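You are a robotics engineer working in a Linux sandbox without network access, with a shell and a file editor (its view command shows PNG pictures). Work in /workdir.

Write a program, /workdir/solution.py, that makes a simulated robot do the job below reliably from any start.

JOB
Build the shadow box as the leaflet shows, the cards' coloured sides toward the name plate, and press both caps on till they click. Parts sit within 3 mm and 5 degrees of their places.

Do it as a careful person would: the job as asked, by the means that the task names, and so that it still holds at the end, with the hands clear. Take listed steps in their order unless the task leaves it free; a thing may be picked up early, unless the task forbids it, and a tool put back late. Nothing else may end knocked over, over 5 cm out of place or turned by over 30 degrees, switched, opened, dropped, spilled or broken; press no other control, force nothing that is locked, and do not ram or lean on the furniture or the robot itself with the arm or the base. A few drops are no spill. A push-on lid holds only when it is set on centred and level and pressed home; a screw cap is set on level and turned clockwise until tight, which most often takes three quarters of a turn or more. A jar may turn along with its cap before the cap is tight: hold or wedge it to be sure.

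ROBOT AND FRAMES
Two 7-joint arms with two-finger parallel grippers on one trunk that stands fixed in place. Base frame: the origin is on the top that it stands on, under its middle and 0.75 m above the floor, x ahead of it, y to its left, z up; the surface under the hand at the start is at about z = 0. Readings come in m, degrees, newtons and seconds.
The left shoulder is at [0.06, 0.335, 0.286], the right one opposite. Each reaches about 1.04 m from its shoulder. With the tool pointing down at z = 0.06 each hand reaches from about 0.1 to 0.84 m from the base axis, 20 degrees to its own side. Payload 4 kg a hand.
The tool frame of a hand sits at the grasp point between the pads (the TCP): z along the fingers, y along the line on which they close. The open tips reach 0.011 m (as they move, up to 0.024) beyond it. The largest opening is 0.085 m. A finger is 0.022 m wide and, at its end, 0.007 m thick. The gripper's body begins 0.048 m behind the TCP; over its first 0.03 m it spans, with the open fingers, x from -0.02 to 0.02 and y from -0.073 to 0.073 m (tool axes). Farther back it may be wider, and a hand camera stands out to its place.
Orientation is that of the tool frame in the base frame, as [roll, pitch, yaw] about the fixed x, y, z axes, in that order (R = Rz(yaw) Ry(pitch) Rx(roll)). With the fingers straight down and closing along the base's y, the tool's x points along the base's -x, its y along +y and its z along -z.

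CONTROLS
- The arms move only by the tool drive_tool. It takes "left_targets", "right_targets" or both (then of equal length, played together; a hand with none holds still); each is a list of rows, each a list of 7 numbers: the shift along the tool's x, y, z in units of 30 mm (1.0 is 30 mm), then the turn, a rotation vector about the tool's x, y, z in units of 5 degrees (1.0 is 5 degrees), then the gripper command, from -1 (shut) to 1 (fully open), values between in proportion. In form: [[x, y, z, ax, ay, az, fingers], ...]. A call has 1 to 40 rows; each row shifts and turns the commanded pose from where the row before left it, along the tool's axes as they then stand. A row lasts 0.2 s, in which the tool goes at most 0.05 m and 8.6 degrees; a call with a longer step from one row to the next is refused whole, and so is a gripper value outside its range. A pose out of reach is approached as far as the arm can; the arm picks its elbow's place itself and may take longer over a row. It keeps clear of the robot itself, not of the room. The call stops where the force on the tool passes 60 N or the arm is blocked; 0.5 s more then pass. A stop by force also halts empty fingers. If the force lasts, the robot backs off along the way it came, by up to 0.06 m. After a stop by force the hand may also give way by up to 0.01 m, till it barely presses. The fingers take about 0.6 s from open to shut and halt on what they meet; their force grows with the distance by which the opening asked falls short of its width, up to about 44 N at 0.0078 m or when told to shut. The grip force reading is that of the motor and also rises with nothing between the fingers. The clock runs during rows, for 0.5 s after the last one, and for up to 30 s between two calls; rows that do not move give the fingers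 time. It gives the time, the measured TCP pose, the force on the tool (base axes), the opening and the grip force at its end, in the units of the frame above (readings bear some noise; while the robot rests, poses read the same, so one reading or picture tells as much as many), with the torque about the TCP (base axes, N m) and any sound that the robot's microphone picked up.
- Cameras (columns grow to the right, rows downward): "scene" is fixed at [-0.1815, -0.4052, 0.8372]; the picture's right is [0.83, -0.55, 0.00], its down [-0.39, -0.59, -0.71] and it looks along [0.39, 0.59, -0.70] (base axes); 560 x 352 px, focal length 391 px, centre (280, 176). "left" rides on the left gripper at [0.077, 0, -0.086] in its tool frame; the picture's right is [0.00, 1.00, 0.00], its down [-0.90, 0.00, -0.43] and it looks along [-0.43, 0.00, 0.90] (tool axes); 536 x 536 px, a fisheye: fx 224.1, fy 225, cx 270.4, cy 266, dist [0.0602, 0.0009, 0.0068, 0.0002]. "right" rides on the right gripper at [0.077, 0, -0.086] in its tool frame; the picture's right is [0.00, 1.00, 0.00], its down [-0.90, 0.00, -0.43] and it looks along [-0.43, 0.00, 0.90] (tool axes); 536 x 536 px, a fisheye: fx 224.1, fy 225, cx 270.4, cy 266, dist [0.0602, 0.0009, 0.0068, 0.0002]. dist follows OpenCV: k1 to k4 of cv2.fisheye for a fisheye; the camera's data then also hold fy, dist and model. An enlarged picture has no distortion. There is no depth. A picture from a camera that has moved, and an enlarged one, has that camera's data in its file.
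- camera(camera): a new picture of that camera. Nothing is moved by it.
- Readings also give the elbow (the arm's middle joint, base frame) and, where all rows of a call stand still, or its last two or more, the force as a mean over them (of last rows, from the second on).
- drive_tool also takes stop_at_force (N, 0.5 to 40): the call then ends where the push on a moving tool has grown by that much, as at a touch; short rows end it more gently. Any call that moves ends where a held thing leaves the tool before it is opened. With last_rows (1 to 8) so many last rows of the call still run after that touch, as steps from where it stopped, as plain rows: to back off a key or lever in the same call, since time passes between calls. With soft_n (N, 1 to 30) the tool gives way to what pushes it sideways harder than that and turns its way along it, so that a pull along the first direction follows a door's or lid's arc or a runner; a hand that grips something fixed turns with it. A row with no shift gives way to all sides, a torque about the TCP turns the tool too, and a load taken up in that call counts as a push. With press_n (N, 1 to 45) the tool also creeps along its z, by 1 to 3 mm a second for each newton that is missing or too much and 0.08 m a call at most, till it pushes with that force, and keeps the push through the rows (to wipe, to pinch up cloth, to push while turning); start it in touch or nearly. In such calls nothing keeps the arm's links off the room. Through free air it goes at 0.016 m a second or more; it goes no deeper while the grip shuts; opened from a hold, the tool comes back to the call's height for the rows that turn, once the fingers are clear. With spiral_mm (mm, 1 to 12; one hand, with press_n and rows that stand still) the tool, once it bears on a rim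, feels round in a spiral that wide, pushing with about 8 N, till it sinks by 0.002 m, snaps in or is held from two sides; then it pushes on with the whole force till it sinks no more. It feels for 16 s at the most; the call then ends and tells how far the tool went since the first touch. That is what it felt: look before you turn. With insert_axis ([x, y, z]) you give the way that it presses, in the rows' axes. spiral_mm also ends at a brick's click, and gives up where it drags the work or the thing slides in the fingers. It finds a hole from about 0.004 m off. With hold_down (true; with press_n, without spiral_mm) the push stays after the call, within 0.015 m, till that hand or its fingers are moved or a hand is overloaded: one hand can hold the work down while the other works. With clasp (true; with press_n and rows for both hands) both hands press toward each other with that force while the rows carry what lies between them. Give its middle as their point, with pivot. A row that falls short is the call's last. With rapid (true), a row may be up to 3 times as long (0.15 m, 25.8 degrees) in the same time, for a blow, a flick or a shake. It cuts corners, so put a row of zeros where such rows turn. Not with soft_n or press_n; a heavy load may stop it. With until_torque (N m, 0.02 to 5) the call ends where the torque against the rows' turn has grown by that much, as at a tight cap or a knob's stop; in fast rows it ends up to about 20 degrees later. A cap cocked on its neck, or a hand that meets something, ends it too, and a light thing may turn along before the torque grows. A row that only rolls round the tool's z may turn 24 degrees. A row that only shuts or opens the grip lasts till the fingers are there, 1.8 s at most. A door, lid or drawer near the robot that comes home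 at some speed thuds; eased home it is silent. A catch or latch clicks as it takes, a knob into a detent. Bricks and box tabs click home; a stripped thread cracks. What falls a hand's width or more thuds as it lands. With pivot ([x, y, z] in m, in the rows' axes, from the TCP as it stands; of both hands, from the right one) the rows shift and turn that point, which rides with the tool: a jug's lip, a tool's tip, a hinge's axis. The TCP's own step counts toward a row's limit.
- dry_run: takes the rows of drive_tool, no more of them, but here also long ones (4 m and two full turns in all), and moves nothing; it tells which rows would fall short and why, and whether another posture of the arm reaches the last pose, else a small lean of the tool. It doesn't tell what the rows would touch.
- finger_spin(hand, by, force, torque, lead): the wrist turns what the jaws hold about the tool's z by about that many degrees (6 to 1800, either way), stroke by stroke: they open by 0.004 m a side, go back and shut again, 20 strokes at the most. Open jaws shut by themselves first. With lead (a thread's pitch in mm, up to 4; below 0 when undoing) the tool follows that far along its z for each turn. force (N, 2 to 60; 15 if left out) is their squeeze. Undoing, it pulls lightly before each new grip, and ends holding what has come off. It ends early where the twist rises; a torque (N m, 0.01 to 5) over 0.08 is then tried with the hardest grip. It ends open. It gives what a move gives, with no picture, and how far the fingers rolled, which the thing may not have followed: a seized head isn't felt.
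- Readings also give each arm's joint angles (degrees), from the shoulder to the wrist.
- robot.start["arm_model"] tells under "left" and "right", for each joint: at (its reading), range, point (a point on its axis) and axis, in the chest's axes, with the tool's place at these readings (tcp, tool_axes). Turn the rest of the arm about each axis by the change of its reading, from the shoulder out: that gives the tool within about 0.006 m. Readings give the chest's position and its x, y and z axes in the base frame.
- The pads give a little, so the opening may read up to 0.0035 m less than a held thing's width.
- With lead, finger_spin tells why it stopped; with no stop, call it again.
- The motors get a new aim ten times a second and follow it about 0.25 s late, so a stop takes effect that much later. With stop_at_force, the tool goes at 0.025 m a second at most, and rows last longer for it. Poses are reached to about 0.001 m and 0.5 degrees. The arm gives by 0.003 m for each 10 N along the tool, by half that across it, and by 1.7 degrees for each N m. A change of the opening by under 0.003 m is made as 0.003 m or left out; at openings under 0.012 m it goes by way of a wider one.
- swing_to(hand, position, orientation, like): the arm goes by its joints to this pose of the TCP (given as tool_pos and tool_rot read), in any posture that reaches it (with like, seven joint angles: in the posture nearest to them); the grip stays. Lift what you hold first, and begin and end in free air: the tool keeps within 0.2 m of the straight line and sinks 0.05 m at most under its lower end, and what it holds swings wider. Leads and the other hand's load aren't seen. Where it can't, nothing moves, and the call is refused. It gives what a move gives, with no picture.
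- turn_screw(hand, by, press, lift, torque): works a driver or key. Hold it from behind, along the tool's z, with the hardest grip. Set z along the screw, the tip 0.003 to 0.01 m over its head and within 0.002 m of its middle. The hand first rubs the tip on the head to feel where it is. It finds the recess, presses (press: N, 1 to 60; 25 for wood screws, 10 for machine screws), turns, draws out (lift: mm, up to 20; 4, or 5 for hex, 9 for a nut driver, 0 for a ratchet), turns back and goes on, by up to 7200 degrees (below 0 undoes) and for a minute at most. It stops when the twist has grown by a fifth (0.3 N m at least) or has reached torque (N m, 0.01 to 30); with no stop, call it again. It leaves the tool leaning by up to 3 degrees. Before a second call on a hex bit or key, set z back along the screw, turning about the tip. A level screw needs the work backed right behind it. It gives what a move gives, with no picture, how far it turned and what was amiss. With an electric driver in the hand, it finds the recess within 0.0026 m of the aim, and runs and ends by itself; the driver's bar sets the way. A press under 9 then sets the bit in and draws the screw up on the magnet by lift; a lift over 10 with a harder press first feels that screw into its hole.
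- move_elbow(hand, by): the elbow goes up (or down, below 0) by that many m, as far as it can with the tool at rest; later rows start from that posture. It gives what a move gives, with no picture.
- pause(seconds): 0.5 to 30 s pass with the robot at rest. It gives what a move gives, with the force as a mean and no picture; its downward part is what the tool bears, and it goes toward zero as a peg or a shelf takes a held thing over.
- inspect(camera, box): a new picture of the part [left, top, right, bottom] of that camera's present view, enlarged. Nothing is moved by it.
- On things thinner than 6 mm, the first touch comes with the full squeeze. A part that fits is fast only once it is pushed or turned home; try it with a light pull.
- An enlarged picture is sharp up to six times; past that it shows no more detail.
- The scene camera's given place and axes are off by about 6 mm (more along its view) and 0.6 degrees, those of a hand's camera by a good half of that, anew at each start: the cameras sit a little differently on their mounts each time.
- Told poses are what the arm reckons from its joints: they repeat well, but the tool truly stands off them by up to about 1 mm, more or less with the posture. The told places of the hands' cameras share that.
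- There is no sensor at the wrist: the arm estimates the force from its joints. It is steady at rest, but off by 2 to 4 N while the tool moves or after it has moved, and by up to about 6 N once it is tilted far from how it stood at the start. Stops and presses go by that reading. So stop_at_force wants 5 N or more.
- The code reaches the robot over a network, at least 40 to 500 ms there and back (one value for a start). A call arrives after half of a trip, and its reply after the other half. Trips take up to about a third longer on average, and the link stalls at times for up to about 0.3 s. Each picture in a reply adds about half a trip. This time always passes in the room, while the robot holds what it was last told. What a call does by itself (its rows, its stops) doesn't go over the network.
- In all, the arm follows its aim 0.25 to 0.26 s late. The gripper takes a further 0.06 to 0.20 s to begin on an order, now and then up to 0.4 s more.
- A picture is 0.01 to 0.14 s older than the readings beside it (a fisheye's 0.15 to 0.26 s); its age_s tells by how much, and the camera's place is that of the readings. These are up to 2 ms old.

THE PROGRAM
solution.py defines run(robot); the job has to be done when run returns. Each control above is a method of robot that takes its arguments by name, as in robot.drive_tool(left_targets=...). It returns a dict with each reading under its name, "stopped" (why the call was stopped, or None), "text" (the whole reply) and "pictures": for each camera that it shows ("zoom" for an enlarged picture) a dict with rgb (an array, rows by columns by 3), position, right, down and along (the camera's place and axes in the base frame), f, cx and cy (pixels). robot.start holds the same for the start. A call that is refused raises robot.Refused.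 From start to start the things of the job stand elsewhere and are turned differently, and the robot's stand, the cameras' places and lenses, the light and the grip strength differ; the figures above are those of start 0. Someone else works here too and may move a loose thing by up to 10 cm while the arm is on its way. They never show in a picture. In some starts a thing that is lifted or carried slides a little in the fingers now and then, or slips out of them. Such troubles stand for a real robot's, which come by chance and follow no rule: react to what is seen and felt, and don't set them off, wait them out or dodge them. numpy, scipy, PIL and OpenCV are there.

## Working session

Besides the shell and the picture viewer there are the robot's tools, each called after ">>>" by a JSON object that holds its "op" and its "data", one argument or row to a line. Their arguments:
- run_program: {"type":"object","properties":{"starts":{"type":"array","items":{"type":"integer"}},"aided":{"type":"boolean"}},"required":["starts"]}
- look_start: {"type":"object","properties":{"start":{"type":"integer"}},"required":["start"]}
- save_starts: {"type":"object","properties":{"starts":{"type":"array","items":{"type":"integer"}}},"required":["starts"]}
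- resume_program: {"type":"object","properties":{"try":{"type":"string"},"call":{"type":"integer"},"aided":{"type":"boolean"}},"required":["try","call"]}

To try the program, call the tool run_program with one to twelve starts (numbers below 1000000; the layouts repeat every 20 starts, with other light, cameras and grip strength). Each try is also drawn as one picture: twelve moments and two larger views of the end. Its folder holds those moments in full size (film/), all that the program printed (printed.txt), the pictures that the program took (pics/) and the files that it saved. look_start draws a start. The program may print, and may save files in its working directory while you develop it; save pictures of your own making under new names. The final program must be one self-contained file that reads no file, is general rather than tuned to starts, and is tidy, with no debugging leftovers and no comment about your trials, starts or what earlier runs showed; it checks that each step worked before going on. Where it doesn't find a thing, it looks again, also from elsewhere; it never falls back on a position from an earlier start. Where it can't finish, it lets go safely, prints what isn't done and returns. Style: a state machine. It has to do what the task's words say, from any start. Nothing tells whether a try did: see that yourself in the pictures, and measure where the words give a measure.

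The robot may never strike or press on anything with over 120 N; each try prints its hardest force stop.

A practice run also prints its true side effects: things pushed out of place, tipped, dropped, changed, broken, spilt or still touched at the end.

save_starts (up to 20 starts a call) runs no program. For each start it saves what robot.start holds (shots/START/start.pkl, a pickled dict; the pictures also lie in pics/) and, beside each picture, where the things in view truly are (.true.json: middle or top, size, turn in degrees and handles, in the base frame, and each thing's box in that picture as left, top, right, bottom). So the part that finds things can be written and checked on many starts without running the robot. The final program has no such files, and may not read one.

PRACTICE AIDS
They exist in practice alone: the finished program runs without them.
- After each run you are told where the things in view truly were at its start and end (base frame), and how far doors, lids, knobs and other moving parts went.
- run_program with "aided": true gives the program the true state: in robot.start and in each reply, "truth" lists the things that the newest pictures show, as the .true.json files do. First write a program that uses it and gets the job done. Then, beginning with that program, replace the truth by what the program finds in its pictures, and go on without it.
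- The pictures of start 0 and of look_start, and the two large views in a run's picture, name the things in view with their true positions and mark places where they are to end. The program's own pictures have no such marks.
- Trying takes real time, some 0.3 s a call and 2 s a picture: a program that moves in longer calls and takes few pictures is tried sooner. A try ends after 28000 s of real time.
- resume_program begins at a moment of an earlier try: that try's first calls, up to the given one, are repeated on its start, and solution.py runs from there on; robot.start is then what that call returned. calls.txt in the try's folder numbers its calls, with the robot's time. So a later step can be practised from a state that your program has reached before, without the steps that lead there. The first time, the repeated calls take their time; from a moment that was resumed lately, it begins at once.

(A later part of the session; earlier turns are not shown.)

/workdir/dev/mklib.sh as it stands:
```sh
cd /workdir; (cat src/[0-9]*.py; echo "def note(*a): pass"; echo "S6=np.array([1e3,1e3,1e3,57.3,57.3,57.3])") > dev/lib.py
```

```bash
cd /workdir && cat src/59_kinds.py; cat dev/debug.py dev/exp4.py dev/build.sh dev/lg.py dev/show.py dev/util.py
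```

```text
# ------------------------------------------------------------------ the parts, as the hands deal with them

class Part:
    """A thing to be fitted. `pose` is where it lies (None till it is found), `held` its pose in the tool's axes."""

    let_go_heights = (0.0,)

    def __init__(self, name, seats):
        self.name, self.seats = name, seats
        self.pose = self.held = None
        self.fitted = False
        self.troubles = 0
        self.refused = set()

    @property
    def up(self):
        """The way along which the fingers come to the part and lift it."""
        return self.pose[:3, 2]

    def lift(self, height):
        return shift(*height * self.up)

    def sits(self, seen, target):
        """Whether the part, seen at a pose, sits in its place."""
        distance, angle = apart(seen, target)
        return distance < 3 * MM and angle < 3 * DEG

    def hides(self, view, points):
        """Which points of the frame lie behind the part while it is held."""
        return np.zeros(len(points), bool)

    def frame_seen(self, hand, frame, seat):
        """The frame's pose as the hand that carries the part sees it, or None if it isn't near the pose given."""
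        T, share = fit_outline([hand.look(apply(frame, FRAME_BOX))], frame_outline, frame, [3 * MM, 3 * MM, 0, 0, 0, 2 * DEG],
                               np.array([3, 1.5, 0.8, 0.5]) * MM, self.hides)
        note('frame', untwist(inv(frame) @ T) * S6, share)
        return T if share > 0.7 else None


class Card(Part):
    corners, width, opening, loose = CARD_CORNERS, CARD_THICKNESS, 22 * MM, 12 * MM
    stand_offs, let_go_heights = (45 * MM, 24 * MM), (0.0, 15 * MM, 30 * MM, 60 * MM)

    def __init__(self, colour):
        super().__init__(f"{colour} card", [slot_pose(CARD_NAMES.index(colour))])
        self.colour = colour

    def grips(self):
        """The tool's poses in the part's axes, each with what it costs. The camera looks on from beyond one end."""
        grips, depth = [], 14 * MM if abs(self.pose[2, 1]) < 0.15 else 9 * MM
        for lean, beyond in itertools.product(np.array([0, 10, 19, 27]) * DEG, np.array([25, 42, 60, 75, 88]) * MM):
            offset = CARD_HALF + beyond - apply(tips_at((0, 0, 0), 0, lean), CAMERA_PLACE)[0]
            if offset < 56 * MM - 15 * MM * lean:
                grips += [(0.5 * lean + 12 * beyond, tips_at((end * offset, 0, -depth), (1 - end) * np.pi / 2, lean)) for end in (-1, 1)]
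        return grips

    def trace(self, hand, guess, first, slack):
        """Finds the card by its top edge and by its top corners, from the first given on."""
        view = hand.look(apply(guess, box_corners((-0.095, -0.02, 0), (0.095, 0.02, 0))))
        readings = read_card([view], guess, 8 * MM)
        miss, T = readings[self.colour]
        note("card read", untwist(inv(guess) @ T) * S6, np.array([m for m, _ in readings.values()]))
        if miss > min(4, 1.5 + min(miss for miss, _ in readings.values())):
            return None
        corners = corners_from(apply(inv(T), view.eye))[first:]
        T, found = fit_corners([view] * len(corners), T, corners, slack)
        note("card seen", untwist(inv(guess) @ T) * S6, found)
        return T if found.any() else None

    def seen_near(self, hand, guess):
        """The part's pose as the open hand sees it from just above, or None if it isn't near the guess."""
        return self.trace(hand, guess, 1, (5 * MM, 1 * MM, 0.5 * DEG))

    def seen_placed(self, hand, target):
        """The same, for a part that has been let go over its place."""
        return self.trace(hand, target, 2, (0.5 * MM, 6 * MM, 0.2 * DEG))

    def measure(self, hand, guess, first, slack):
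        """Fits the held card to two close views, by its sides and by its corners, from the first given on."""
        corners, front = corners_from(apply(inv(guess), hand.eye)), white_from(self.colour)
        near = hand.look(np.vstack([apply(guess, corners[0] * [1.3, 1, 1]), apply(hand.tool, (0.014, 0, finger_reach(0)))]))
        far = hand.look(apply(guess, corners[2:]))
        pads = apply(inv(guess) @ hand.tool, (0, 0, finger_reach(0) - 7 * MM))
        T, found = fit_corners([near, near, far][first:], fit_sides(near, guess, front)[0], corners[first:], slack, pads)
        T, share = fit_sides(near, T, front)
        note("card held", untwist(shift(*-pads) @ inv(guess) @ T @ shift(*pads)) * S6, found, share,
             "bottom", (apply(inv(guess) @ T, corners[0]) - corners[0]) * 1e3)
        return inv(hand.tool) @ T if share > 0.5 else None

    def seen_in(self, hand):
        """The part's pose in the tool's axes, or None if it doesn't show in the fingers."""
        return self.measure(hand, hand.tool @ pinched(self.held), 0, (1 * MM, 5 * MM, 4 * DEG))

    def seen_lowered(self, hand):
        """The same, for a part that has been lowered into the frame."""
        return self.measure(hand, hand.tool @ self.held, 1, (0.5 * MM, 1.5 * MM, 5 * DEG))


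class Roof(Part):
    corners, width, opening, loose = ROOF_RIM, 2 * HANDLE_HALF[1], 40 * MM, 40 * MM
    stand_offs = (55 * MM, 42 * MM)

    def __init__(self):
        super().__init__("roof", [flat(0, 0, WALL_TOP, yaw) for yaw in (0, np.pi)])

    def grips(self):
        return [(3 * abs(lean), tips_at((0, 0, ROOF_THICKNESS + 2.5 * MM + 11 * MM * np.sin(abs(lean))), heading, lean, self.width))
                for heading in (0, np.pi) for lean in (0, 15 * DEG, -15 * DEG)]

    def fit(self, hand, guess, drops):
        end = np.copysign(1, apply(inv(guess), hand.eye)[0])
        view = hand.look(apply(guess, box_corners((end * 0.02, -0.082, 0), (end * 0.108, 0.082, 0))))
        T, share = max((fit_outline([view], roof_outline, raised(guess, -drop * MM), [4 * MM] * 3 + [3 * DEG] * 3,
                                    np.array([first, 2.5, 1.5, 1, 0.7, 0.5]) * MM, least=1.5) for drop in drops for first in (2.5, 6)),
                       key=lambda fit: fit[1])
        note("roof", untwist(inv(guess) @ T) * S6, share)
        return T if share > 0.5 else None

    def seen_near(self, hand, guess):
        return self.fit(hand, guess, (0, -5, 5))

    def seen_placed(self, hand, target):
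        return self.fit(hand, target, (0, -8, -16))

    def seen_in(self, hand):
        T = self.fit(hand, hand.tool @ self.held, (0, 5, 10))
        return None if T is None else inv(hand.tool) @ T

    seen_lowered = seen_in

    def hides(self, view, points):
        eye, points = (apply(inv(view.tool @ self.held), p) for p in (view.eye, points))
        crossing = eye + (points - eye) * eye[2] / (eye[2] - points[:, 2:])
        return np.all(np.abs(crossing[:, :2]) < ROOF_HALF + 4 * MM, axis=1)


class Cap(Part):
    corners, width, opening, loose = CAP_CORNERS, 2 * CAP_RADIUS, 27 * MM, 27 * MM
    stand_offs, up = (12 * MM,), Z

    def __init__(self, name):
        super().__init__(name, [flat(x, 0, ROOF_TOP, yaw) for x in (-PIN_X, PIN_X) for yaw in np.arange(6) * 60 * DEG])
        self.twin = None

    def grips(self):
        if tilt_of(self.pose) > 45 * DEG:
            grips = [(abs(lean - 40 * DEG), tips_at((0, 11 * MM * np.cos(lean) - 7 * MM, 11 * MM * np.sin(lean)),
                                                    side * np.pi / 2, side * lean, self.width))
                     for side in (-1, 1) for lean in np.array([30, 40, 50, 60]) * DEG]
        else:
            grips = [(2 * abs(lean), tips_at((0, 0, 4 * MM * (1 + np.sin(abs(lean)))), heading, lean, self.width) @
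                      shift(x=-7 * MM * np.sign(lean)))
                     for heading in np.arange(12) * 30 * DEG for lean in np.array([0, 20, -20, 35, -35, 45, -45]) * DEG]
        return [(cost + self.crowding(grip), grip) for cost, grip in grips]

    def crowding(self, grip):
        """What it costs that the open fingers come down near the other cap."""
        if self.twin.pose is None:
            return 0.0
        x, y, z = apply(inv(self.pose @ grip) @ self.twin.pose, CAP_RADIUS * Z)
        beyond = [abs(x) - 11 * MM, abs(y) - self.opening / 2 - 12 * MM, z - finger_reach(self.opening)]
        return 4 * ramp(np.linalg.norm(np.maximum(beyond, 0)) - CAP_RADIUS, 15 * MM, 0)

    def fit(self, hand, guess, starts, **slack):
        view = hand.look(apply(guess, 1.8 * (CAP_CORNERS - 5 * MM * Z)))
        T, share = max((fit_cap(view, start, (3, 2, 1.2, 0.7, 0.4), **slack) for start in starts), key=lambda fit: fit[1])
        note("cap", untwist(inv(guess) @ T) * S6, share)
        return T if share > 0.55 else None

    def seen_near(self, hand, guess):
        return self.fit(hand, guess, [shift(*step) @ guess for step in 4 * MM * np.array([0 * X, X, -X, Y, -Y, Z, -Z])])

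    seen_placed = seen_near

    def sits(self, seen, target):
        x, y, z = seen[:3, 3] - target[:3, 3]
        return np.hypot(x, y) < 3 * MM and z < 6 * MM and tilt_of(seen) < 15 * DEG

    def seen_in(self, hand):
        guess = hand.tool @ self.held
        T = self.fit(hand, guess, [guess, raised(guess, -5 * MM)], sideways=0.8 * MM)
        return None if T is None else inv(hand.tool) @ T

    def frame_seen(self, hand, frame, seat):
        guess = frame @ seat
        view = hand.look(apply(guess, 2 * CAP_CORNERS))
        T, share = fit_outline([view], pin_outline, guess, [3 * MM, 3 * MM, 0, 0, 0, 0], np.array([4, 2.5, 1.5, 0.8, 0.5]) * MM)
        note("pin", untwist(inv(guess) @ T) * S6, share)
        return T @ inv(seat) if share > 0.55 else None


# ---- development only
import pickle, time, traceback
S6=np.array([1e3,1e3,1e3,57.3,57.3,57.3])
np.set_printoptions(suppress=True,linewidth=170,precision=2)
VIEWS=[]; TAG=['']; LOG=open('log.txt','w'); JOB=[None]
def note(*a): print(*a,file=LOG,flush=True)
def thing(r,name): return [t for t in r['truth'] if t['name']==name]
_look=Hand.look
def look(self,points=None):
    v=_look(self,points); j=JOB[0]
    VIEWS.append(dict(side=self.side,pose=v.pose,tool=v.tool,gap=v.gap,tag=TAG[0],f=v.focal[0],clock=self.readings['clock'],
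        job=dict(frame=j.frame,part={k:x for k,x in vars(j.part).items() if k not in('twin','seats','refused')} if j.open_parts else None,seat=j.plan.seat if j.plan else None) if j else None, grip=j.plan.grip if j and j.plan else None))
    VIEWS[-1]=pickle.loads(pickle.dumps(VIEWS[-1]))
    note('   view',len(VIEWS)-1,self.side); pickle.dump(VIEWS,open('views.pkl','wb')); return v
Hand.look=look
def spy(name,show):
    f=globals()[name]
    def g(*a,**k):
        r=f(*a,**k); note('   ',name,*show(r,*a,**k)); return r
    globals()[name]=g
#spy('fit_outline',lambda r,views,outline,start,*a,**k:(getattr(outline,'__name__',''),untwist(inv(start)@r[0])*S6,round(r[1],2)))
spy('search',lambda r,*a,**k:[(round(float(s),2),T[:2,3]*1e3,round(yaw_of(T)/DEG)) for s,T in r])
spy('solve_mount',lambda r,told,frame,tools,sights:(untwist(inv(told)@r[0])*S6,r[1][:2,3]*1e3,round(yaw_of(r[1])/DEG,2),[untwist(inv(r[1]@shift(z=WALL_TOP))@t@r[0]@s@shift(z=WALL_TOP))*S6 for t,s in zip(tools,sights)] if len(tools)==4 else ''))
spy('make_plans',lambda r,*a:(len(r),[(p.hand.side,untwist(p.grip@FINGERS_DOWN)*S6,round(p.spin/DEG),p.detour,p.stand_off,p.let_go_height) for p in r[:1]]))
_drive=Hand.drive
def drive(self,poses,**o):
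    h=self.heard; r=_drive(self,poses,**o)
    if r or o or self.heard[len(h):]: note('    drive',self.side,o,r and r[:90],'F',self.reading('contact_force'),'gap',self.gap,'err',untwist(inv(poses[-1])@self.tool)*S6,self.heard[len(h):])
    return r
Hand.drive=drive
spy('lock_roof',lambda r,*a:(None if r is None else untwist(r)*S6,))
spy('lock_cap',lambda r,*a:(None if r is None else untwist(r)*S6,))
SKIP=0
def step(state):
    job=JOB[0]; TAG[0]=state.__name__; note(TAG[0],job.part.name if job.open_parts else '',job.hands[0].readings['clock'])
def run(robot):
    job=Job(robot); JOB[0]=job
    for c in job.cards[:SKIP]: c.fitted=True
    job.run()
#!/bin/bash
# build.sh [extra files...]: concatenates the sources into solution.py
cd /workdir; cat src/[0-9]*.py "$@" > solution.py
import sys,re
L=open(f'/workdir/runs/{sys.argv[1]}/log.txt').read().split('\n'); t0,t1=float(sys.argv[2]),float(sys.argv[3]); t=0; tb=False; out=[]
for l in L:
    if l.startswith('Traceback'): tb=True
    if tb:
        if 'Trouble:' in l and not l.startswith(' '): tb=False; l='!! '+l.split('Trouble:')[1][:90]
        else: continue
    m=re.match(r'^[a-z_]+ [a-z]+( [a-z]+)? ([\d.]+)$',l)
    if m and not l.startswith(('gap','short','press')): t=float(m.group(2))
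    if l.startswith('next_part') or not l.strip() or not t0<=t<=t1: continue
    if l.startswith('    drive') and ' None F' in l and 'snap' not in l and len(sys.argv)<5: continue
    if l.startswith('   view'): out[-1:]=[(out[-1] if out else '')+' v'+l.split()[1]]; continue
    l=re.sub(r'(\.\d\d)\d+',r'\1',l); l=re.sub(r' +',' ',l).replace('the force on the tool changed by as much as was asked','force').replace('array','')
    out.append(l[:200])
print('\n'.join(out))
import sys,pickle,glob,os,json; sys.path.insert(0,'dev')
from util import *; import lib
# show.py run cols size view-indices...
V=views_of('runs/'+sys.argv[1],lib); cols=int(sys.argv[2]); size=int(sys.argv[3])
ims=[cv2.resize(V[int(i)].image[...,:3],(size,size),interpolation=cv2.INTER_AREA) for i in sys.argv[4:]]
while len(ims)%cols: ims.append(ims[0]*0)
save('/tmp/m.png',np.vstack([np.hstack(ims[i:i+cols]) for i in range(0,len(ims),cols)]))
import json,glob,numpy as np,cv2
from PIL import Image
def load(path):
    if not path.endswith('.png'): path+='.png'
    d=json.load(open(path[:-4]+'.json'))
    d={k:(np.array(v) if isinstance(v,list) else v) for k,v in d.items()}
    d['rgb']=np.array(Image.open(path).convert('RGB'))
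    return d
def save(path,im): Image.fromarray(np.clip(im,0,255).astype(np.uint8)).save(path)
def bundle(V,Ts,g,free,model,reaches,lib,pose_sigma=None,tol=0.4):
    """joint fit of geometry g[free] (mm) and one pose per view"""
    MM=1e-3; nf=len(free); g=g.copy(); Ts=list(Ts)
    for reach in reaches:
        M=[]
        for v,T in zip(V,Ts):
            eye=lib.apply(lib.inv(T),v.eye); found,normal,good=lib.find_edges(v,T,model(g,eye),reach*MM); M.append((eye,found,normal,good))
        for it in range(4):
            N=nf+6*len(V); A=np.eye(N)*1e-3; b=np.zeros(N); allr=[]
            for i,(v,T,(eye,found,normal,good)) in enumerate(zip(V,Ts,M)):
                def res(x):
                    gg=g.copy(); gg[free]+=x[:nf]
                    return np.sum((v.project(lib.apply(T@lib.twist(x[nf:]*MM),model(gg,eye)[:,:3]))-found)*normal,-1)[good]
                r=res(np.zeros(nf+6)); J=np.column_stack([(res(e*1e-3)-r)/1e-3 for e in np.eye(nf+6)])
                w=1/(1+(r/(tol*max(1,reach)))**2); idx=np.r_[np.arange(nf),nf+6*i+np.arange(6)]
                A[np.ix_(idx,idx)]+=J.T@(J*w[:,None]); b[idx]+=J.T@(w*r); allr.append(r)
            x=-np.linalg.solve(A,b); g[free]+=x[:nf]; Ts=[T@lib.twist(x[nf+6*i:][:6]*MM) for i,T in enumerate(Ts)]
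        print(reach,g.round(2).tolist(),np.median(np.abs(np.concatenate(allr))).round(3))
    return g,Ts
def truths(s):
    things={}
    for c in ['scene','right','left']:
        for t in json.load(open(f'shots/{s}/pics/000_{c}.true.json'))['things']: things[(t['name'],tuple(t['centre']))]=t
    return list(things.values())
def views_of(run,lib,tag=None):
    import pickle,os
    meta=pickle.load(open(run+'/views.pkl','rb'))
    fs=[f for f in sorted(glob.glob(run+'/pics/*.png')) if not os.path.basename(f).startswith('000_')]
    out=[];j=0
    for m in meta:
        while True:
            f=fs[j]; j+=1; d=json.load(open(f[:-4]+'.json'))
            if np.linalg.norm(np.array(d['position'])-m['pose'][:3,3])<0.015 and ('f' not in m or abs(m['f']-d['f'])<0.2) and not (m['tag']!='over' and 'dist' in d and 'f' not in m): break
        if tag is None or m['tag'].startswith(tag):
            v=lib.View(load(f),m['pose'],m['tool'],m['gap']); v.tag=m['tag']; v.file=f; v.meta=m; out.append(v)
    return out
def overlay(v,pts,scale=2,crop=None):
    im=cv2.resize(v.image[...,:3],None,fx=scale,fy=scale,interpolation=cv2.INTER_CUBIC).clip(0,255).astype(np.uint8).copy()
    for p in v.project(pts): cv2.circle(im,tuple(int(round(x)) for x in np.clip((p+0.5)*scale-0.5,-9,9999)),1,(0,255,0) ,-1)
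    return im
```

```bash
cd /workdir && cat src/60_job.py
```

```text
# ------------------------------------------------------------------ the job

TABLE = (0.05, 0.6, -0.6, 0.65)
PATIENCE = 7
LOOKOUTS = [(0.3, -0.27), (0.27, 0.0), (0.32, 0.3), (0.3, -0.45), (0.3, 0.5)]


class Job:
    """The state machine. Each state is a method that gives the next state, or raises Trouble."""

    def __init__(self, robot):
        self.robot, self.room, readings = robot, Room(), dict(robot.start)
        self.hands = left, right = [Hand(robot, side, readings, self.room) for side in ("left", "right")]
        left.other, right.other = right, left
        self.cards, self.roof = [Card(name) for name in CARD_NAMES], Roof()
        self.caps = first, second = Cap("first cap"), Cap("second cap")
        first.twin, second.twin = second, first
        self.frame = self.stand = self.plan = None
        self.stand_places = {}
        self.at_seat = False

    @property
    def open_parts(self):
        return [part for part in (*self.cards, self.roof, *self.caps) if not part.fitted]

    @property
    def part(self):
        return self.open_parts[0]

    @property
    def target(self):
        return self.frame @ self.plan.seat

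    @property
    def holding(self):
        return self.part.held is not None and self.plan.hand.gap > self.part.width / 2

    def run(self):
        state = self.next_part
        while state is not None:
            try:
                step(state)
                state = state()
            except (Trouble, self.robot.Refused) as trouble:
                note(traceback.format_exc())
                state = self.setback(trouble, self.draw_back if self.holding else self.look_again)
        self.wind_up()

    def setback(self, reason, remedy):
        """Gives the state that mends a failed step, or None once the part has failed too often."""
        print(f"{self.part.name}: {reason}")
        self.part.troubles += 1
        return remedy if self.part.troubles <= PATIENCE else None

    def next_part(self):
        if not self.open_parts:
            return None
        if self.frame is None:
            return self.find_frame
        if not all(hand.calibrated for hand in self.hands):
            return self.calibrate
        if self.part.pose is None:
            return {Card: self.find_cards, Roof: self.find_roof, Cap: self.find_caps}[type(self.part)]
        return self.reach

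    # Finding things

    def watch(self, spot, distance, sight=-Z, spread=25 * DEG):
        """Brings a hand to where its camera sees a spot, that of the spot's side if it can. Gives the hand, or None."""
        for hand in self.hands[::1 if spot[1] > 0.15 else -1]:
            hand.other.park()
            with contextlib.suppress(Trouble):
                hand.visit(hand.vantages(spot, distance, sight, spread))
                return hand
        return None

    def overviews(self, first):
        """Brings a hand to one lookout after another, beginning with the nearest to y = first. Yields the hand and the spot."""
        for x, y in sorted(LOOKOUTS, key=lambda spot: abs(spot[1] - first)):
            spot = np.array([x, y, 0.0])
            hand = self.watch(spot, 0.5)
            if hand is not None:
                yield hand, spot

    def find_frame(self):
        for hand, _ in self.overviews(0.0):
            for _, guess in search(hand.look(), FRAME_LAYERS, np.arange(0, 360, 4) * DEG, TABLE, count=3):
                seen = lock_frame(hand.look(apply(guess, FRAME_BOX * [1.15, 1.15, 1])), guess, (0, np.pi))
                if seen is not None:
                    self.frame = levelled(seen, 0)
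                    return self.next_part
        raise Trouble("the frame is nowhere to be seen")

    def calibrate(self):
        """Looks at the frame from several sides, and finds from that how the camera sits on the hand."""
        hand = min(self.hands, key=lambda hand: (hand.calibrated, hand.parked))
        hand.other.park()
        tools, sightings = [], []
        for sight in ((0, 0, -1), (0.3, 0, -1), (-0.15, 0.3, -1), (-0.15, -0.3, -1)):
            places = hand.vantages(self.frame[:3, 3] + WALL_TOP * Z, 0.27, np.array(sight), 15 * DEG)
            places.sort(key=lambda T: sum(apart(T, tool)[1] < 65 * DEG for tool in tools))
            with contextlib.suppress(Trouble):
                hand.visit(places)
                seen = lock_frame(hand.look(apply(self.frame, FRAME_BOX)), self.frame)
                if seen is not None:
                    tools.append(hand.tool)
                    sightings.append(inv(hand.tool @ hand.camera) @ seen)
                    hand.camera, self.frame = solve_mount(hand.told_camera, self.frame, tools, sightings)
        if len(tools) < 3:
            return self.setback(f"the {hand.side} camera doesn't see the frame well", self.find_frame)
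        hand.calibrated = True
        return self.next_part

    def stand_guesses(self, cards):
        """Where the stand may be: first where it was seen last, then wherever a lookout shows its like."""
        if self.stand is not None:
            yield self.stand
        places = [self.stand_places[card] for card in cards if card in self.stand_places]
        layers = stand_layers(places or np.arange(-3, 4) * STAND_PITCH)
        for hand, _ in self.overviews(0.3):
            hits = search(hand.look(), layers, np.arange(0, 360, 2) * DEG, TABLE, count=40)
            _, guess = max(hits, key=lambda hit: (apart(hit[1], self.frame)[0] > 0.16, hit[0]))
            view = hand.look(apply(raised(guess, STAND_TOP), STAND_BOX * 1.25))
            yaws = yaw_of(guess) + np.arange(-8, 9) * DEG
            yield raised(search(view, layers, yaws, around(guess, 0.2), cell=2 * MM)[0][1], STAND_TOP)

    def survey(self, stand):
        """Looks at the stand from two sides, and closely at each card on it. Gives what `read_card` tells of each."""
        views, readings = [], []
        for lean in (0.22, -0.22):
            hand = self.watch(stand[:3, 3], 0.28, lean * stand[:3, 1] - Z, 12 * DEG)
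            if hand is None:
                return []
            views.append(hand.look(apply(stand, STAND_BOX)))
        for T in standing_cards(views, stand):
            close = hand.look([T[:3, 3]])
            facings = [read_card([close] + views, T @ turn(Z, yaw), 3 * MM) for yaw in (0, np.pi)]
            readings.append({name: min((facing[name] for facing in facings), key=lambda reading: reading[0]) for name in CARD_NAMES})
            note("edge", untwist(inv(stand) @ T) * S6, np.array([m for m, _ in readings[-1].values()]))
        return readings

    def find_cards(self):
        """Finds the cards that are left on the stand: their places, their colours and the way they face."""
        cards = [card for card in self.cards if not card.fitted]
        for stand in self.stand_guesses(cards):
            readings = [[reading[card.colour] for card in cards] for reading in self.survey(stand)]
            misses = np.reshape([miss + 0.5 * (not in_stand(T)) for row in readings for miss, T in row], (-1, len(cards)))
            found = {cards[column]: readings[row][column][1]
                     for row, column in zip(*linear_sum_assignment(np.minimum(misses, 3))) if misses[row, column] < 3}
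            if cards[0] in found:
                for card in cards:
                    card.pose = found.get(card)
                self.stand, self.stand_places = stand, {card: (inv(stand) @ T)[1, 3] for card, T in found.items()}
                self.room.parts_end = max(stand[0, 3] + 0.15, self.frame[0, 3] + 0.1)
                return self.reach
        raise Trouble("it isn't on the stand")

    def seek_roof(self, rest, first):
        """The pose of the roof, which rests at about that height."""
        for hand, _ in self.overviews(first):
            for _, guess in search(hand.look(), roof_layers(rest), np.arange(0, 180, 4) * DEG, TABLE, count=3):
                guess = raised(guess, rest)
                seen = lock_roof(hand.look(apply(guess, ROOF_RIM * 1.3)), guess)
                if seen is not None:
                    return seen
        raise Trouble("the roof is nowhere to be seen")

    def find_roof(self):
        self.roof.pose = self.seek_roof(ROOF_REST, -0.3)
        return self.reach

    def find_roofed_frame(self):
        seen = levelled(self.seek_roof(WALL_TOP, self.frame[1, 3]), 0)
        self.frame = min((seen, seen @ turn(Z, np.pi)), key=lambda T: apart(T, self.frame)[1])
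        return self.next_part

    def find_caps(self):
        caps = [cap for cap in self.caps if not cap.fitted]
        for hand, middle in self.overviews(-0.3):
            view = hand.look(middle + box_corners((-0.22, -0.26, 0), (0.22, 0.26, 0)))
            spots = [T[:3, 3] for score, T in search(view, CAP_LAYERS, [0], TABLE, count=8, cell=1.5 * MM)
                     if score > 0.25 and not covered(view, self.frame, T[:3, 3])]
            found = []
            for spot in spots[:4]:
                if len(found) < len(caps) and all(np.linalg.norm((T[:3, 3] - spot)[:2]) > 15 * MM for T in found):
                    hand = self.watch(spot, 0.3, spread=35 * DEG)
                    T = hand and lock_cap(hand.look(spot + box_corners((-0.04, -0.04, 0), (0.04, 0.04, 0.03))), spot)
                    found += [] if T is None else [T]
            note('caps', [untwist(T) * S6 for T in found])
            for cap, T in itertools.zip_longest(caps, sorted(found, key=tilt_of)):
                cap.pose = T
            if found:
                return self.reach
        raise Trouble("it is nowhere to be seen")

    # Bringing a part to the frame

    def reach(self):
        """Brings a hand over the next part, in a posture from which it can carry the part all the way."""
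        part = self.part
        self.room.parts_end = max(self.room.parts_end, part.pose[0, 3] + 0.04)
        for plan in make_plans(self.hands, part, self.frame):
            hand = plan.hand
            hand.other.park()
            hand.opening = part.opening
            with contextlib.suppress(Trouble):
                hand.travel(part.lift(0.04) @ part.pose @ plan.grip, plan.joints)
                if hand.in_reach(plan.route(self.frame)):
                    self.plan = plan
                    return self.pick
            note('refused')
            part.refused.add(plan.key)
        raise Trouble("no hand can carry it to its place")

    def pick(self):
        part, plan, hand = self.part, self.plan, self.plan.hand
        hand.set_opening(part.opening)
        part.pose = part.seen_near(hand, part.pose)
        if part.pose is None:
            raise Trouble("it isn't where it was")
        grasp = part.pose @ plan.grip
        hand.settle(part.lift(0.02) @ grasp, [(0, 0, finger_reach(0))])
        if hand.move(part.lift(-0.02) @ hand.aim, speed=0.02, stop_at_force=8):
            if apart(hand.tool, grasp)[0] > 6 * MM:
                raise Trouble("something is in the fingers' way")
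            hand.go(part.lift(1.5 * MM) @ hand.aim)
        held = inv(hand.tool) @ part.pose
        hand.set_opening(0)
        note('gap', hand.gap)
        if not part.width / 2 < hand.gap < part.width + 2 * MM:
            raise Trouble("the fingers missed it")
        part.held = held
        hand.go(part.lift(0.03) @ hand.aim, speed=0.06, rest=0)
        hand.go(plan.over(part.pose, part.up) @ inv(held), rest=0)
        return self.carry

    def carry(self):
        plan, hand = self.plan, self.plan.hand
        hand.go(*plan.way(hand.aim @ inv(plan.grip), plan.hover(self.frame) @ inv(self.part.held) @ inv(plan.grip)))
        return self.line_up

    def line_up(self):
        """Measures the frame and the part in the fingers afresh, and brings the part right over its seat."""
        part, plan, hand = self.part, self.plan, self.plan.hand
        if not self.holding:
            raise Trouble("it has slipped out")
        frame = part.frame_seen(hand, self.frame, plan.seat)
        if frame is None:
            return self.setback("the frame isn't where it was", self.follow_frame)
        self.frame = frame
        held = part.seen_in(hand)
        if held is None:
            raise Trouble("it doesn't show in the fingers")
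        part.held, self.at_seat = held, True
        hand.go(plan.over(self.target) @ inv(held), speed=0.1, rest=0)
        return {Card: self.insert_card, Roof: self.lay_roof, Cap: self.set_cap}[type(part)]

    # Fitting it

    def lower_to(self, height, speed, force=7):
        """Lowers the held part till it is that far above its seat, or till it touches. Gives how far short it stays."""
        hand = self.plan.hand

        def short():
            return (hand.tool @ self.part.held)[2, 3] - self.target[2, 3] - height

        hand.move(raised(hand.aim, -short()), speed=speed, stop_at_force=force)
        note('short', short() * 1e3)
        if not self.holding:
            raise Trouble("it has slipped out")
        return short()

    def swung(self):
        """Whether the part has turned in the fingers, as it does when it catches on something."""
        before, now = self.part.held, self.part.seen_lowered(self.plan.hand)
        if now is not None and apart(before, now)[1] > 2.5 * DEG:
            self.part.held = now
        return now is None or self.part.held is now

    def insert_card(self):
        card, hand, mouth = self.part, self.plan.hand, WALL_TOP - FLOOR
        hand.settle(raised(self.target, mouth + 10 * MM) @ inv(card.held), apply(card.held, CARD_CORNERS[::2]))
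        if self.lower_to(mouth - 14 * MM, 0.025) > 3 * MM or self.swung():
            raise Trouble("it catches on the mouth of its slot")
        if all(self.lower_to(self.plan.let_go_height + 1.5 * MM, 0.1, force) > 12 * MM for force in (7, 12)):
            raise Trouble("it sticks in its slot")
        return self.let_go

    def lay_roof(self):
        roof, hand = self.part, self.plan.hand
        holes = [(x, 0, 0) for x in (-PIN_X, PIN_X)]
        hand.settle(raised(self.target, PIN_TOP - WALL_TOP + 8 * MM) @ inv(roof.held), apply(roof.held, holes))
        if self.lower_to(1 * MM, 0.015) > 3 * MM or self.swung():
            raise Trouble("it catches on a pin")
        return self.let_go

    def set_cap(self):
        cap, hand = self.part, self.plan.hand
        hand.heard = hand.other.heard = ""
        hand.settle(raised(self.target, PIN_TOP - ROOF_TOP + 8 * MM) @ inv(cap.held), [cap.held[:3, 3]])
        if self.lower_to(2.5 * MM, 0.01) > 3 * MM:
            raise Trouble("it catches on its pin")
        return self.let_go

    def let_go(self):
        part, hand = self.part, self.plan.hand
        hand.set_opening(part.loose)
        part.held = None
        hand.go(raised(hand.aim, 0.05))
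        hand.set_opening(part.opening)
        return self.check_seat

    def check_seat(self):
        """Looks whether the part sits in its place, from elsewhere if need be. One that sits awry is taken up again."""
        part, self.at_seat = self.part, False
        seen = part.seen_placed(self.plan.hand, self.target)
        for distance in (0.2, 0.26):
            if seen is None:
                hand = self.watch(self.target[:3, 3], distance, spread=35 * DEG)
                seen = hand and part.seen_placed(hand, self.target)
        if seen is None:
            raise Trouble("it isn't in its place")
        if not part.sits(seen, self.target):
            part.pose, part.opening = seen, part.loose
            return self.setback("it sits awry", self.reach)
        if isinstance(part, Cap):
            return self.press_cap
        part.fitted = True
        return self.next_part

    def press_cap(self):
        """Presses the cap home with the shut fingertips, harder and harder till it clicks."""
        cap, crown, self.at_seat = self.part, apply(self.target, CAP_HEIGHT * Z), True
        choices = []
        for hand, heading, lean in itertools.product(self.hands, np.arange(12) * 30 * DEG, np.array([0, 10, -10]) * DEG):
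            T = tips_at(crown, heading, lean)
            strain = hand.strain([raised(T, 0.05), T], hand.obstacles(False))[0]
            choices.append((strain + 3 * abs(lean) + hand.parked + 0.1 * apart(hand.aim, T)[1], hand, T))
        _, hand, T = min(choices, key=lambda choice: choice[0])
        hand.other.park()
        hand.opening = 0.0
        hand.travel(raised(T, 0.03))
        seen = cap.seen_near(hand, self.target)
        if seen is None or not cap.sits(seen, self.target):
            raise Trouble("it isn't on its pin")
        for force in (15, 25, 35):
            hand.settle(raised(T, 8 * MM), [(0, 0, finger_reach(0))])
            hand.move(raised(hand.aim, -10 * MM), speed=0.01, stop_at_force=6)
            hand.press(force)
            note('press', force, hand.heard)
            if "snap" in hand.heard + hand.other.heard:
                hand.go(raised(T, 0.03))
                cap.twin.seats = [seat for seat in cap.twin.seats if seat[0, 3] * self.plan.seat[0, 3] < 0]
                cap.fitted, cap.pose, self.at_seat = True, None, False
                return self.next_part
        raise Trouble("it doesn't click")

    # Recovering and ending

    def lift_clear(self):
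        hand = self.plan.hand
        lowest = apply(hand.aim @ self.part.held, self.part.corners)[:, 2].min()
        hand.go(raised(hand.aim, max(0.0, CARRY_HEIGHT - lowest)), speed=0.08)

    def draw_back(self):
        """Lifts the held part clear, to try again."""
        self.lift_clear()
        return self.carry

    def look_again(self):
        """With nothing in the fingers: takes the hands up and forgets where the part was."""
        part = self.part
        part.pose = part.held = None
        for hand in self.hands:
            if hand.opening < part.loose:
                hand.set_opening(part.loose)
            hand.rise()
        return self.check_seat if self.at_seat else self.next_part

    def follow_frame(self):
        """Finds the frame anew. A card leaves the camera its view; the roof or a cap is put back first."""
        if isinstance(self.part, Card):
            seen = lock_frame(self.plan.hand.look(), self.frame)
            self.frame = self.frame if seen is None else levelled(seen, 0)
            return self.carry
        self.put_back()
        return self.find_roofed_frame if self.roof.fitted else self.find_frame

    def put_back(self):
        part, plan, hand = self.part, self.plan, self.plan.hand
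        self.lift_clear()
        hand.go(*plan.way(hand.aim @ inv(plan.grip), plan.over(part.pose, part.up) @ inv(part.held) @ inv(plan.grip), back=True))
        hand.move(part.lift(MM) @ part.pose @ inv(part.held), speed=0.1, stop_at_force=7)
        hand.set_opening(part.opening)
        part.held, self.at_seat = None, False

    def wind_up(self):
        """Sets down what is still held, takes the hands clear and tells what is left undone."""
        if self.open_parts and self.holding:
            with contextlib.suppress(Trouble, self.robot.Refused):
                self.put_back()
        for hand in self.hands:
            with contextlib.suppress(self.robot.Refused):
                if self.open_parts:
                    hand.set_opening(max(hand.opening, self.part.opening))
                hand.rise()
        if self.open_parts:
            print("Not fitted:", ", ".join(part.name for part in self.open_parts))
        else:
            print("The shadow box is built, and both caps have clicked.")


def run(robot):
    Job(robot).run()
```

```bash
cd /workdir && ls runs | tail -12; grep -n "second cap" runs/017_start19/log.txt | head -40; cat runs/017_start19/printed.txt | tail -30
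```

```text
015_start19
015_start5
015_start8
016_start18
017_start1
017_start11
017_start12
017_start18
017_start19
017_start6
017_start8
017_start9
321:next_part second cap 585.2
322:reach second cap 585.2
324:pick second cap 603.6
329:carry second cap 620.5
341:look_again second cap 621.8
343:next_part second cap 625.8
344:find_caps second cap 625.8
371:look_again second cap 687.3
372:next_part second cap 687.3
373:find_caps second cap 687.3
387:reach second cap 717.8
396:look_again second cap 717.8
397:next_part second cap 720.5
398:find_caps second cap 720.5
419:reach second cap 762.9
428:look_again second cap 762.9
429:next_part second cap 765.9
430:find_caps second cap 765.9
451:reach second cap 808.6
460:look_again second cap 808.6
461:next_part second cap 811.6
462:find_caps second cap 811.6
483:reach second cap 854.7
492:look_again second cap 854.7
493:next_part second cap 857.7
494:find_caps second cap 857.7
515:reach second cap 900.5
524:look_again second cap 900.5
525:next_part second cap 903.5
526:find_caps second cap 903.5
547:reach second cap 946.3
second cap: the right hand was stopped: stopped in row 3 (right hand): the held thing left the tool; the commanded pose is now the measured one
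second cap: it is nowhere to be seen
second cap: no hand can carry it to its place
second cap: no hand can carry it to its place
second cap: no hand can carry it to its place
second cap: no hand can carry it to its place
second cap: no hand can carry it to its place
second cap: no hand can carry it to its place
Not fitted: second cap
```

```bash
cd /workdir && python dev/lg.py 017_start19 480 770 v | cut -c1-220; grep -n -i "stop" runs/017_start19/calls.txt | grep -v stop_at | head -20; ls runs/017_start19 runs/017_start19/film
```

```text
line_up roof 482.1 v74
frame [-0.08 0.57 0. 0. 0. -0.28] 1.0 v75
roof [-0.11 0.5 -0.25 0.21 0.03 0.06] 0.96
lay_roof roof 485.1
 drive left {'stop_at_force': 7} None F [-0.4 0.9 -2.6] gap 0.01 err [-0.39 0.33 -0.04 -0.21 0.18 0.08] 
short 0.03 v76
roof [ 0.02 -0.01 -0.02 -0.03 0.1 0.08] 0.98
let_go roof 493.0
check_seat roof 499.2 v77
roof [ 0.34 0.02 -1.15 0.01 0.01 -0.22] 0.97
find_caps first cap 499.2 v78
 search (0.93, ([326., -51.]), 0) (0.75, ([263., -84.]), 0) (0.22, ([261.5, -69. ]), 0) (0.19, ([122., -90.]), 0) (0.19, ([ 122. , -418.5]), 0) (0.19, ([ 57.5, -592.5]), 0) (0.19, ([ 591.5, -592.5]),  v79
 search (0.89, ([325., -52.]), 0) (0.09, ([335., -62.]), 0)
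cap shares [0.91, 0.91, 0.9, 0.9, 0.4, 0.38]
 lock_cap [325.01 -51.91 5.91 0.2 0.45 0. ] v80
 search (0.91, ([263., -82.]), 0) (0.13, ([ 283., -126.]), 0)
cap shares [0.91, 0.91, 0.86, 0.86, 0.62, 0.42]
 lock_cap [262.22 -81.79 5.45 0.76 0.63 0. ]
caps [([325.01, -51.91, 5.91, 0.2 , 0.45, 0. ]), ([262.22, -81.79, 5.45, 0.76, 0.63, 0. ])]
reach first cap 534.1
 make_plans 6 [('right', ([ 0. , 0. , 27.42, -0. , 0. , 0. ]), -22, 0, 0.01, 0.0)]
pick first cap 543.7 v81
cap [-0.03 0.2 1.82 -0.19 -0.56 -0. ] 1.0
 drive right {'stop_at_force': 8} stopped in row 6 (right hand): force; the F [0.2 2.3 1.9] gap 0.02 err [ 0.34 -0.56 -4.72 -0.11 -0.35 0.3 ] 
gap 0.01
carry first cap 557.1
line_up first cap 559.4 v82
pin [-0.24 0.01 0. 0. 0. 0. ] 0.84 v83
cap [ 0.2 0.79 -0.85 -0.43 0.02 0. ] 0.84
set_cap first cap 561.7
 drive right {'stop_at_force': 7} None F [0.3 1.4 0.9] gap 0.01 err [-0.22 0.25 0.14 0.07 0.08 -0.12] 
short -0.01
let_go first cap 565.7
check_seat first cap 570.9 v84
cap [ 0.72 -0.09 1.44 0.05 -0.05 0. ] 1.0
press_cap first cap 570.9 v85
cap [ 0.28 -0.05 1.41 -0.05 -0.15 -0. ] 0.98
 drive right {'stop_at_force': 6} stopped in row 7 (right hand): force; the F [ 0.1 2.1 -0.1] gap 0.0 err [ 0.08 -0.33 -3.1 -0.2 0.2 0.1 ] 
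 drive right {'press_n': 15} None F [-1.2 -1.1 15.3] gap 0.0 err [-0.11 -0.98 1.3 0.3 -0. -0. ] snap
press 15 snap
reach second cap 585.2
 make_plans 6 [('right', ([ 0. , -0. , 27.42, -0. , 0. , -150.01]), -22, 0, 0.01, 0.0)]
pick second cap 603.6 v86
cap [ 0.52 -0.6 1.7 -0.85 -0.28 0. ] 0.63
 drive right {'stop_at_force': 8} stopped in row 6 (right hand): force; the F [-0.2 1.9 1.9] gap 0.02 err [ 0.24 -0.31 -5.2 0.1 -0.25 -0.06] 
gap 0.01
carry second cap 620.5
 drive right {} stopped in row 3 (right hand): the held thing left the tool; the commanded pose is now the F [-0.2 1.2 -1. ] gap 0.0 err [ -69.8 -198.12 1.94 0.37 -0.03 -16.47] thud
!! the right hand was stopped: stopped in row 3 (right hand): the held thing left the tool; 
look_again second cap 621.8
 drive right {} None F [-0.5 1.8 -0.2] gap 0.02 err [-0.14 -0.17 0. -0.1 -0.1 0. ] thud, thud
find_caps second cap 625.8 v87
 search (0.2, ([ 438.5, -592.5]), 0) (0.2, ([57.5, 1.5]), 0) (0.19, ([ 128. , -592.5]), 0) (0.19, ([ 591.5, -112.5]), 0) (0.19, ([ 57.5, -507. ]), 0) (0.19, ([ 591.5, -162. ]), 0) (0.19, ([ 591.5, -53
caps [] v88
 search (0.2, ([ 57.5, -166.5]), 0) (0.19, ([ 62., -153.]), 0) (0.19, ([ 591.5, -382.5]), 0) (0.19, ([ 57.5, 642. ]), 0) (0.19, ([591.5, 642. ]), 0) (0.18, ([ 345.5, -298.5]), 0) (0.18, ([ 438.5, -354
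caps [] v89
 search (0.99, ([299., 168.]), 0) (0.42, ([303.5, 181.5]), 0) (0.38, ([294.5, 154.5]), 0) (0.2, ([ 591.5, -127.5]), 0) (0.2, ([ 72.5, 253.5]), 0) (0.19, ([ 57.5, -264. ]), 0) (0.19, ([ 57.5, -592.5]),
caps [] v90
 search (0.93, ([309.5, 37.5]), 0) (0.55, ([533., 183.]), 0) (0.49, ([269., 192.]), 0) (0.4, ([317. , 25.5]), 0) (0.36, ([203., 219.]), 0) (0.35, ([240.5, 204. ]), 0) (0.33, ([254., 198.]), 0) (0.32,  v91
 search (0.13, ([575., 138.]), 0) (0.12, ([490., 225.]), 0)
cap shares [0.43, 0.43, 0.21, 0.19, 0.19, 0.18]
 lock_cap None
caps [] v92
 search (0.68, ([269., 192.]), 0) (0.6, ([201.5, 219. ]), 0) (0.57, ([161., 201.]), 0) (0.54, ([288.5, 150. ]), 0) (0.54, ([233. , 205.5]), 0) (0.53, ([255.5, 196.5]), 0) (0.52, ([219.5, 211.5]), 0) (
caps []
!! it is nowhere to be seen
look_again second cap 687.3
find_caps second cap 687.3 v93
 search (0.23, ([ 60.5, -585. ]), 0) (0.21, ([ 168.5, -592.5]), 0) (0.2, ([ 57.5, -570. ]), 0) (0.2, ([ 183.5, -592.5]), 0) (0.2, ([ 587. , -490.5]), 0) (0.2, ([ 591.5, -477. ]), 0) (0.2, ([ 198.5, -5
caps [] v94
 search (0.22, ([ 584. , -592.5]), 0) (0.19, ([ 339.5, -285. ]), 0) (0.19, ([ 588.5, -579. ]), 0) (0.19, ([ 57.5, 642. ]), 0) (0.19, ([591.5, 642. ]), 0) (0.18, ([ 236. , -304.5]), 0) (0.18, ([ 584. ,
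caps [] v95
 search (0.97, ([285.5, 168. ]), 0) (0.4, ([290. , 181.5]), 0) (0.35, ([521., 240.]), 0) (0.34, ([285.5, 153. ]), 0) (0.19, ([ 57.5, -592.5]), 0) (0.19, ([ 591.5, -592.5]), 0) (0.19, ([ 57.5, 642. ]), v96
 search (0.06, ([479., 282.]), 0) (0.05, ([471., 198.]), 0)
cap shares [0.66, 0.43, 0.41, 0.3, 0.29, 0.21]
 lock_cap [465.74 282.59 9.4 74.05 74.6 66.23]
caps [([465.74, 282.59, 9.4 , 74.05, 74.6 , 66.23])]
reach second cap 717.8
 make_plans 0 []
!! no hand can carry it to its place
look_again second cap 717.8
find_caps second cap 720.5 v97
 search (0.23, ([ 60.5, -585. ]), 0) (0.21, ([ 161. , -592.5]), 0) (0.2, ([ 176. , -592.5]), 0) (0.2, ([ 57.5, -570. ]), 0) (0.2, ([ 587., -489.]), 0) (0.2, ([ 191., -591.]), 0) (0.19, ([ 591.5, -475.
caps [] v98
 search (0.22, ([ 584. , -592.5]), 0) (0.19, ([ 339.5, -288. ]), 0) (0.19, ([ 588.5, -579. ]), 0) (0.19, ([ 584. , -565.5]), 0) (0.19, ([ 57.5, 642. ]), 0) (0.19, ([591.5, 642. ]), 0) (0.18, ([ 236., 
caps [] v99
 search (0.95, ([285.5, 168. ]), 0) (0.4, ([290. , 181.5]), 0) (0.34, ([290. , 154.5]), 0) (0.31, ([521., 240.]), 0) (0.19, ([ 57.5, -592.5]), 0) (0.19, ([ 591.5, -592.5]), 0) (0.19, ([ 57.5, 642. ]), v100
 search (0.05, ([563., 190.]), 0) (0.04, ([471., 198.]), 0)
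cap shares [0.24, 0.23, 0.2, 0.19, 0.17, 0.17]
 lock_cap None
caps [] v101
 search (0.96, ([276.5, 24. ]), 0) (0.52, ([143., 201.]), 0) (0.49, ([518. , 178.5]), 0) (0.46, ([276.5, 9. ]), 0) (0.44, ([278., 39.]), 0) (0.42, ([269., 192.]), 0) (0.36, ([203., 219.]), 0) (0.35, ( v102
 search (0.33, ([479. , 198.5]), 0) (0.09, ([474. , 153.5]), 0)
cap shares [0.57, 0.57, 0.56, 0.55, 0.47, 0.42]
 lock_cap [467.56 199.59 9.58 73.28 73.82 66.77]
caps [([467.56, 199.59, 9.58, 73.28, 73.82, 66.77])]
reach second cap 762.9
 make_plans 0 []
!! no hand can carry it to its place
look_again second cap 762.9
find_caps second cap 765.9 v103
 search (0.23, ([ 59., -585.]), 0) (0.21, ([ 156.5, -592.5]), 0) (0.2, ([ 171.5, -592.5]), 0) (0.2, ([ 57.5, -570. ]), 0) (0.2, ([ 185., -588.]), 0) (0.19, ([ 585.5, -490.5]), 0) (0.19, ([ 590., -477.
caps [] v104
 search (0.22, ([ 584. , -592.5]), 0) (0.19, ([ 339.5, -286.5]), 0) (0.19, ([ 57.5, 642. ]), 0) (0.19, ([591.5, 642. ]), 0) (0.18, ([ 236. , -304.5]), 0) (0.18, ([ 588.5, -579. ]), 0) (0.18, ([ 584. ,
caps [] v105
 search (0.97, ([287. , 169.5]), 0) (0.39, ([287. , 154.5]), 0) (0.34, ([287. , 184.5]), 0) (0.31, ([521. , 241.5]), 0) (0.19, ([ 57.5, -592.5]), 0) (0.19, ([ 591.5, -592.5]), 0) (0.19, ([ 57.5, 642.  v106
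 search (0.05, ([479. , 283.5]), 0) (0.04, ([471. , 198.5]), 0)
cap shares [0.43, 0.4, 0.3, 0.27, 0.26, 0.24]
 lock_cap None
caps [] v107
 search (0.95, ([276.5, 24. ]), 0) (0.53, ([276.5, 9. ]), 0) (0.53, ([144.5, 201. ]), 0) (0.49, ([518., 177.]), 0) (0.42, ([269., 192.]), 0) (0.4, ([281. , 37.5]), 0) (0.37, ([203., 219.]), 0) (0.34,  v108
 search (0.34, ([479., 199.]), 0) (0.09, ([473., 154.]), 0)
cap shares [0.56, 0.56, 0.56, 0.55, 0.44, 0.42]
 lock_cap [467.48 200.13 9.24 73.21 73.76 66.83]
caps [([467.48, 200.13, 9.24, 73.21, 73.76, 66.83])]
runs/017_start19:
calls.txt
film
film.png
log.txt
pics
printed.txt
solution.py
views.pkl

runs/017_start19/film:
00_0s.png
01_47s.png
02_91s.png
03_130s.png
04_185s.png
05_257s.png
06_323s.png
07_456s.png
08_641s.png
09_795s.png
10_936s.png
11_1049s.png
```

View /workdir/runs/017_start19/film.png

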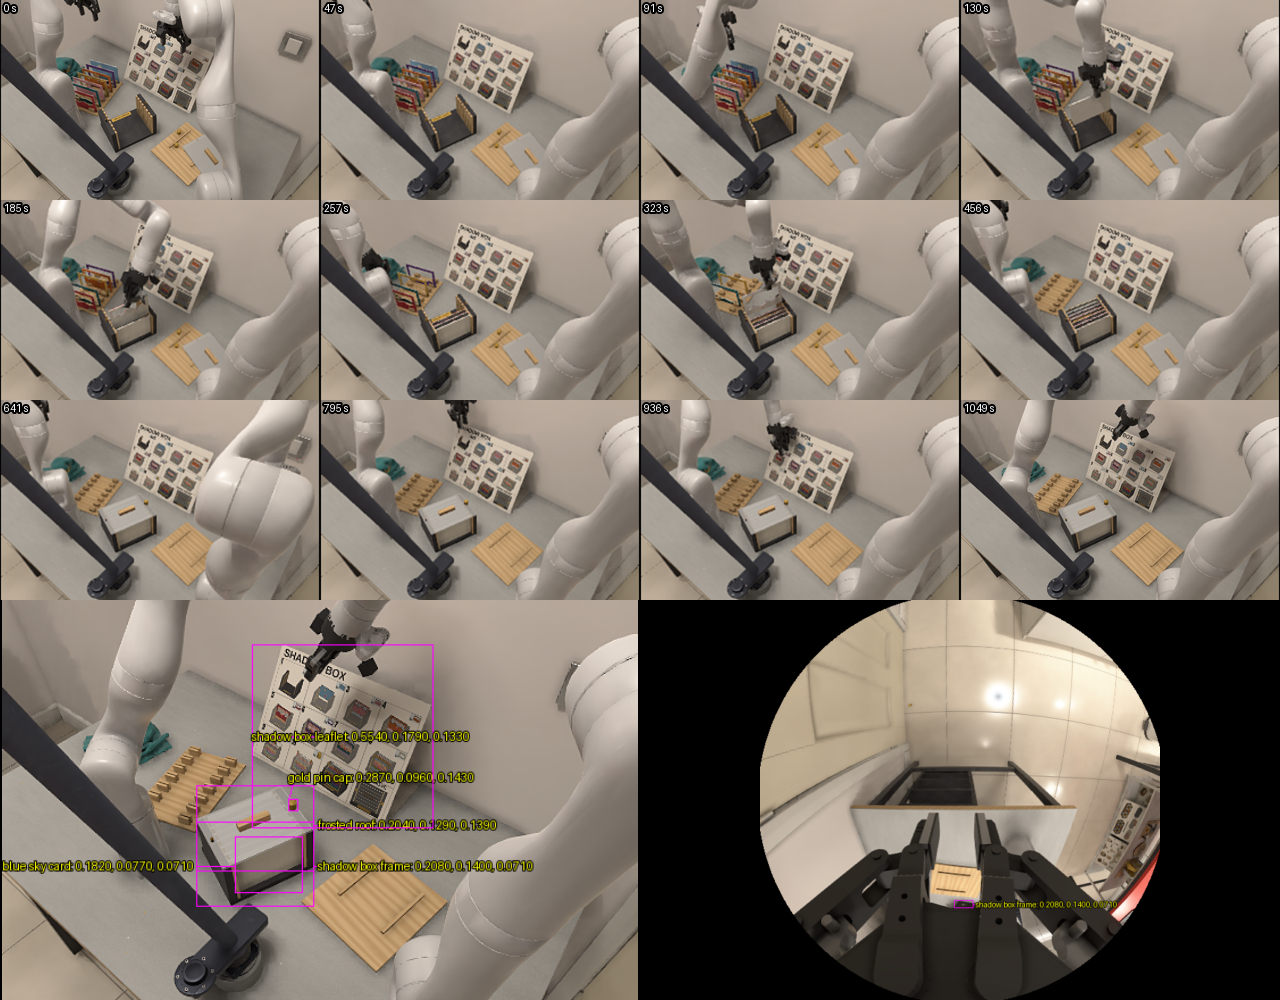

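```bash
cd /workdir && dev/mklib.sh; python dev/show.py 017_start19 3 420 78 80 81 86 87 89; sed -n '/59[0-9]\.[0-9]/,/69[0-9]\.[0-9]/p' runs/017_start19/calls.txt | cut -c1-200 | head -60
```

```text
(no output)
```

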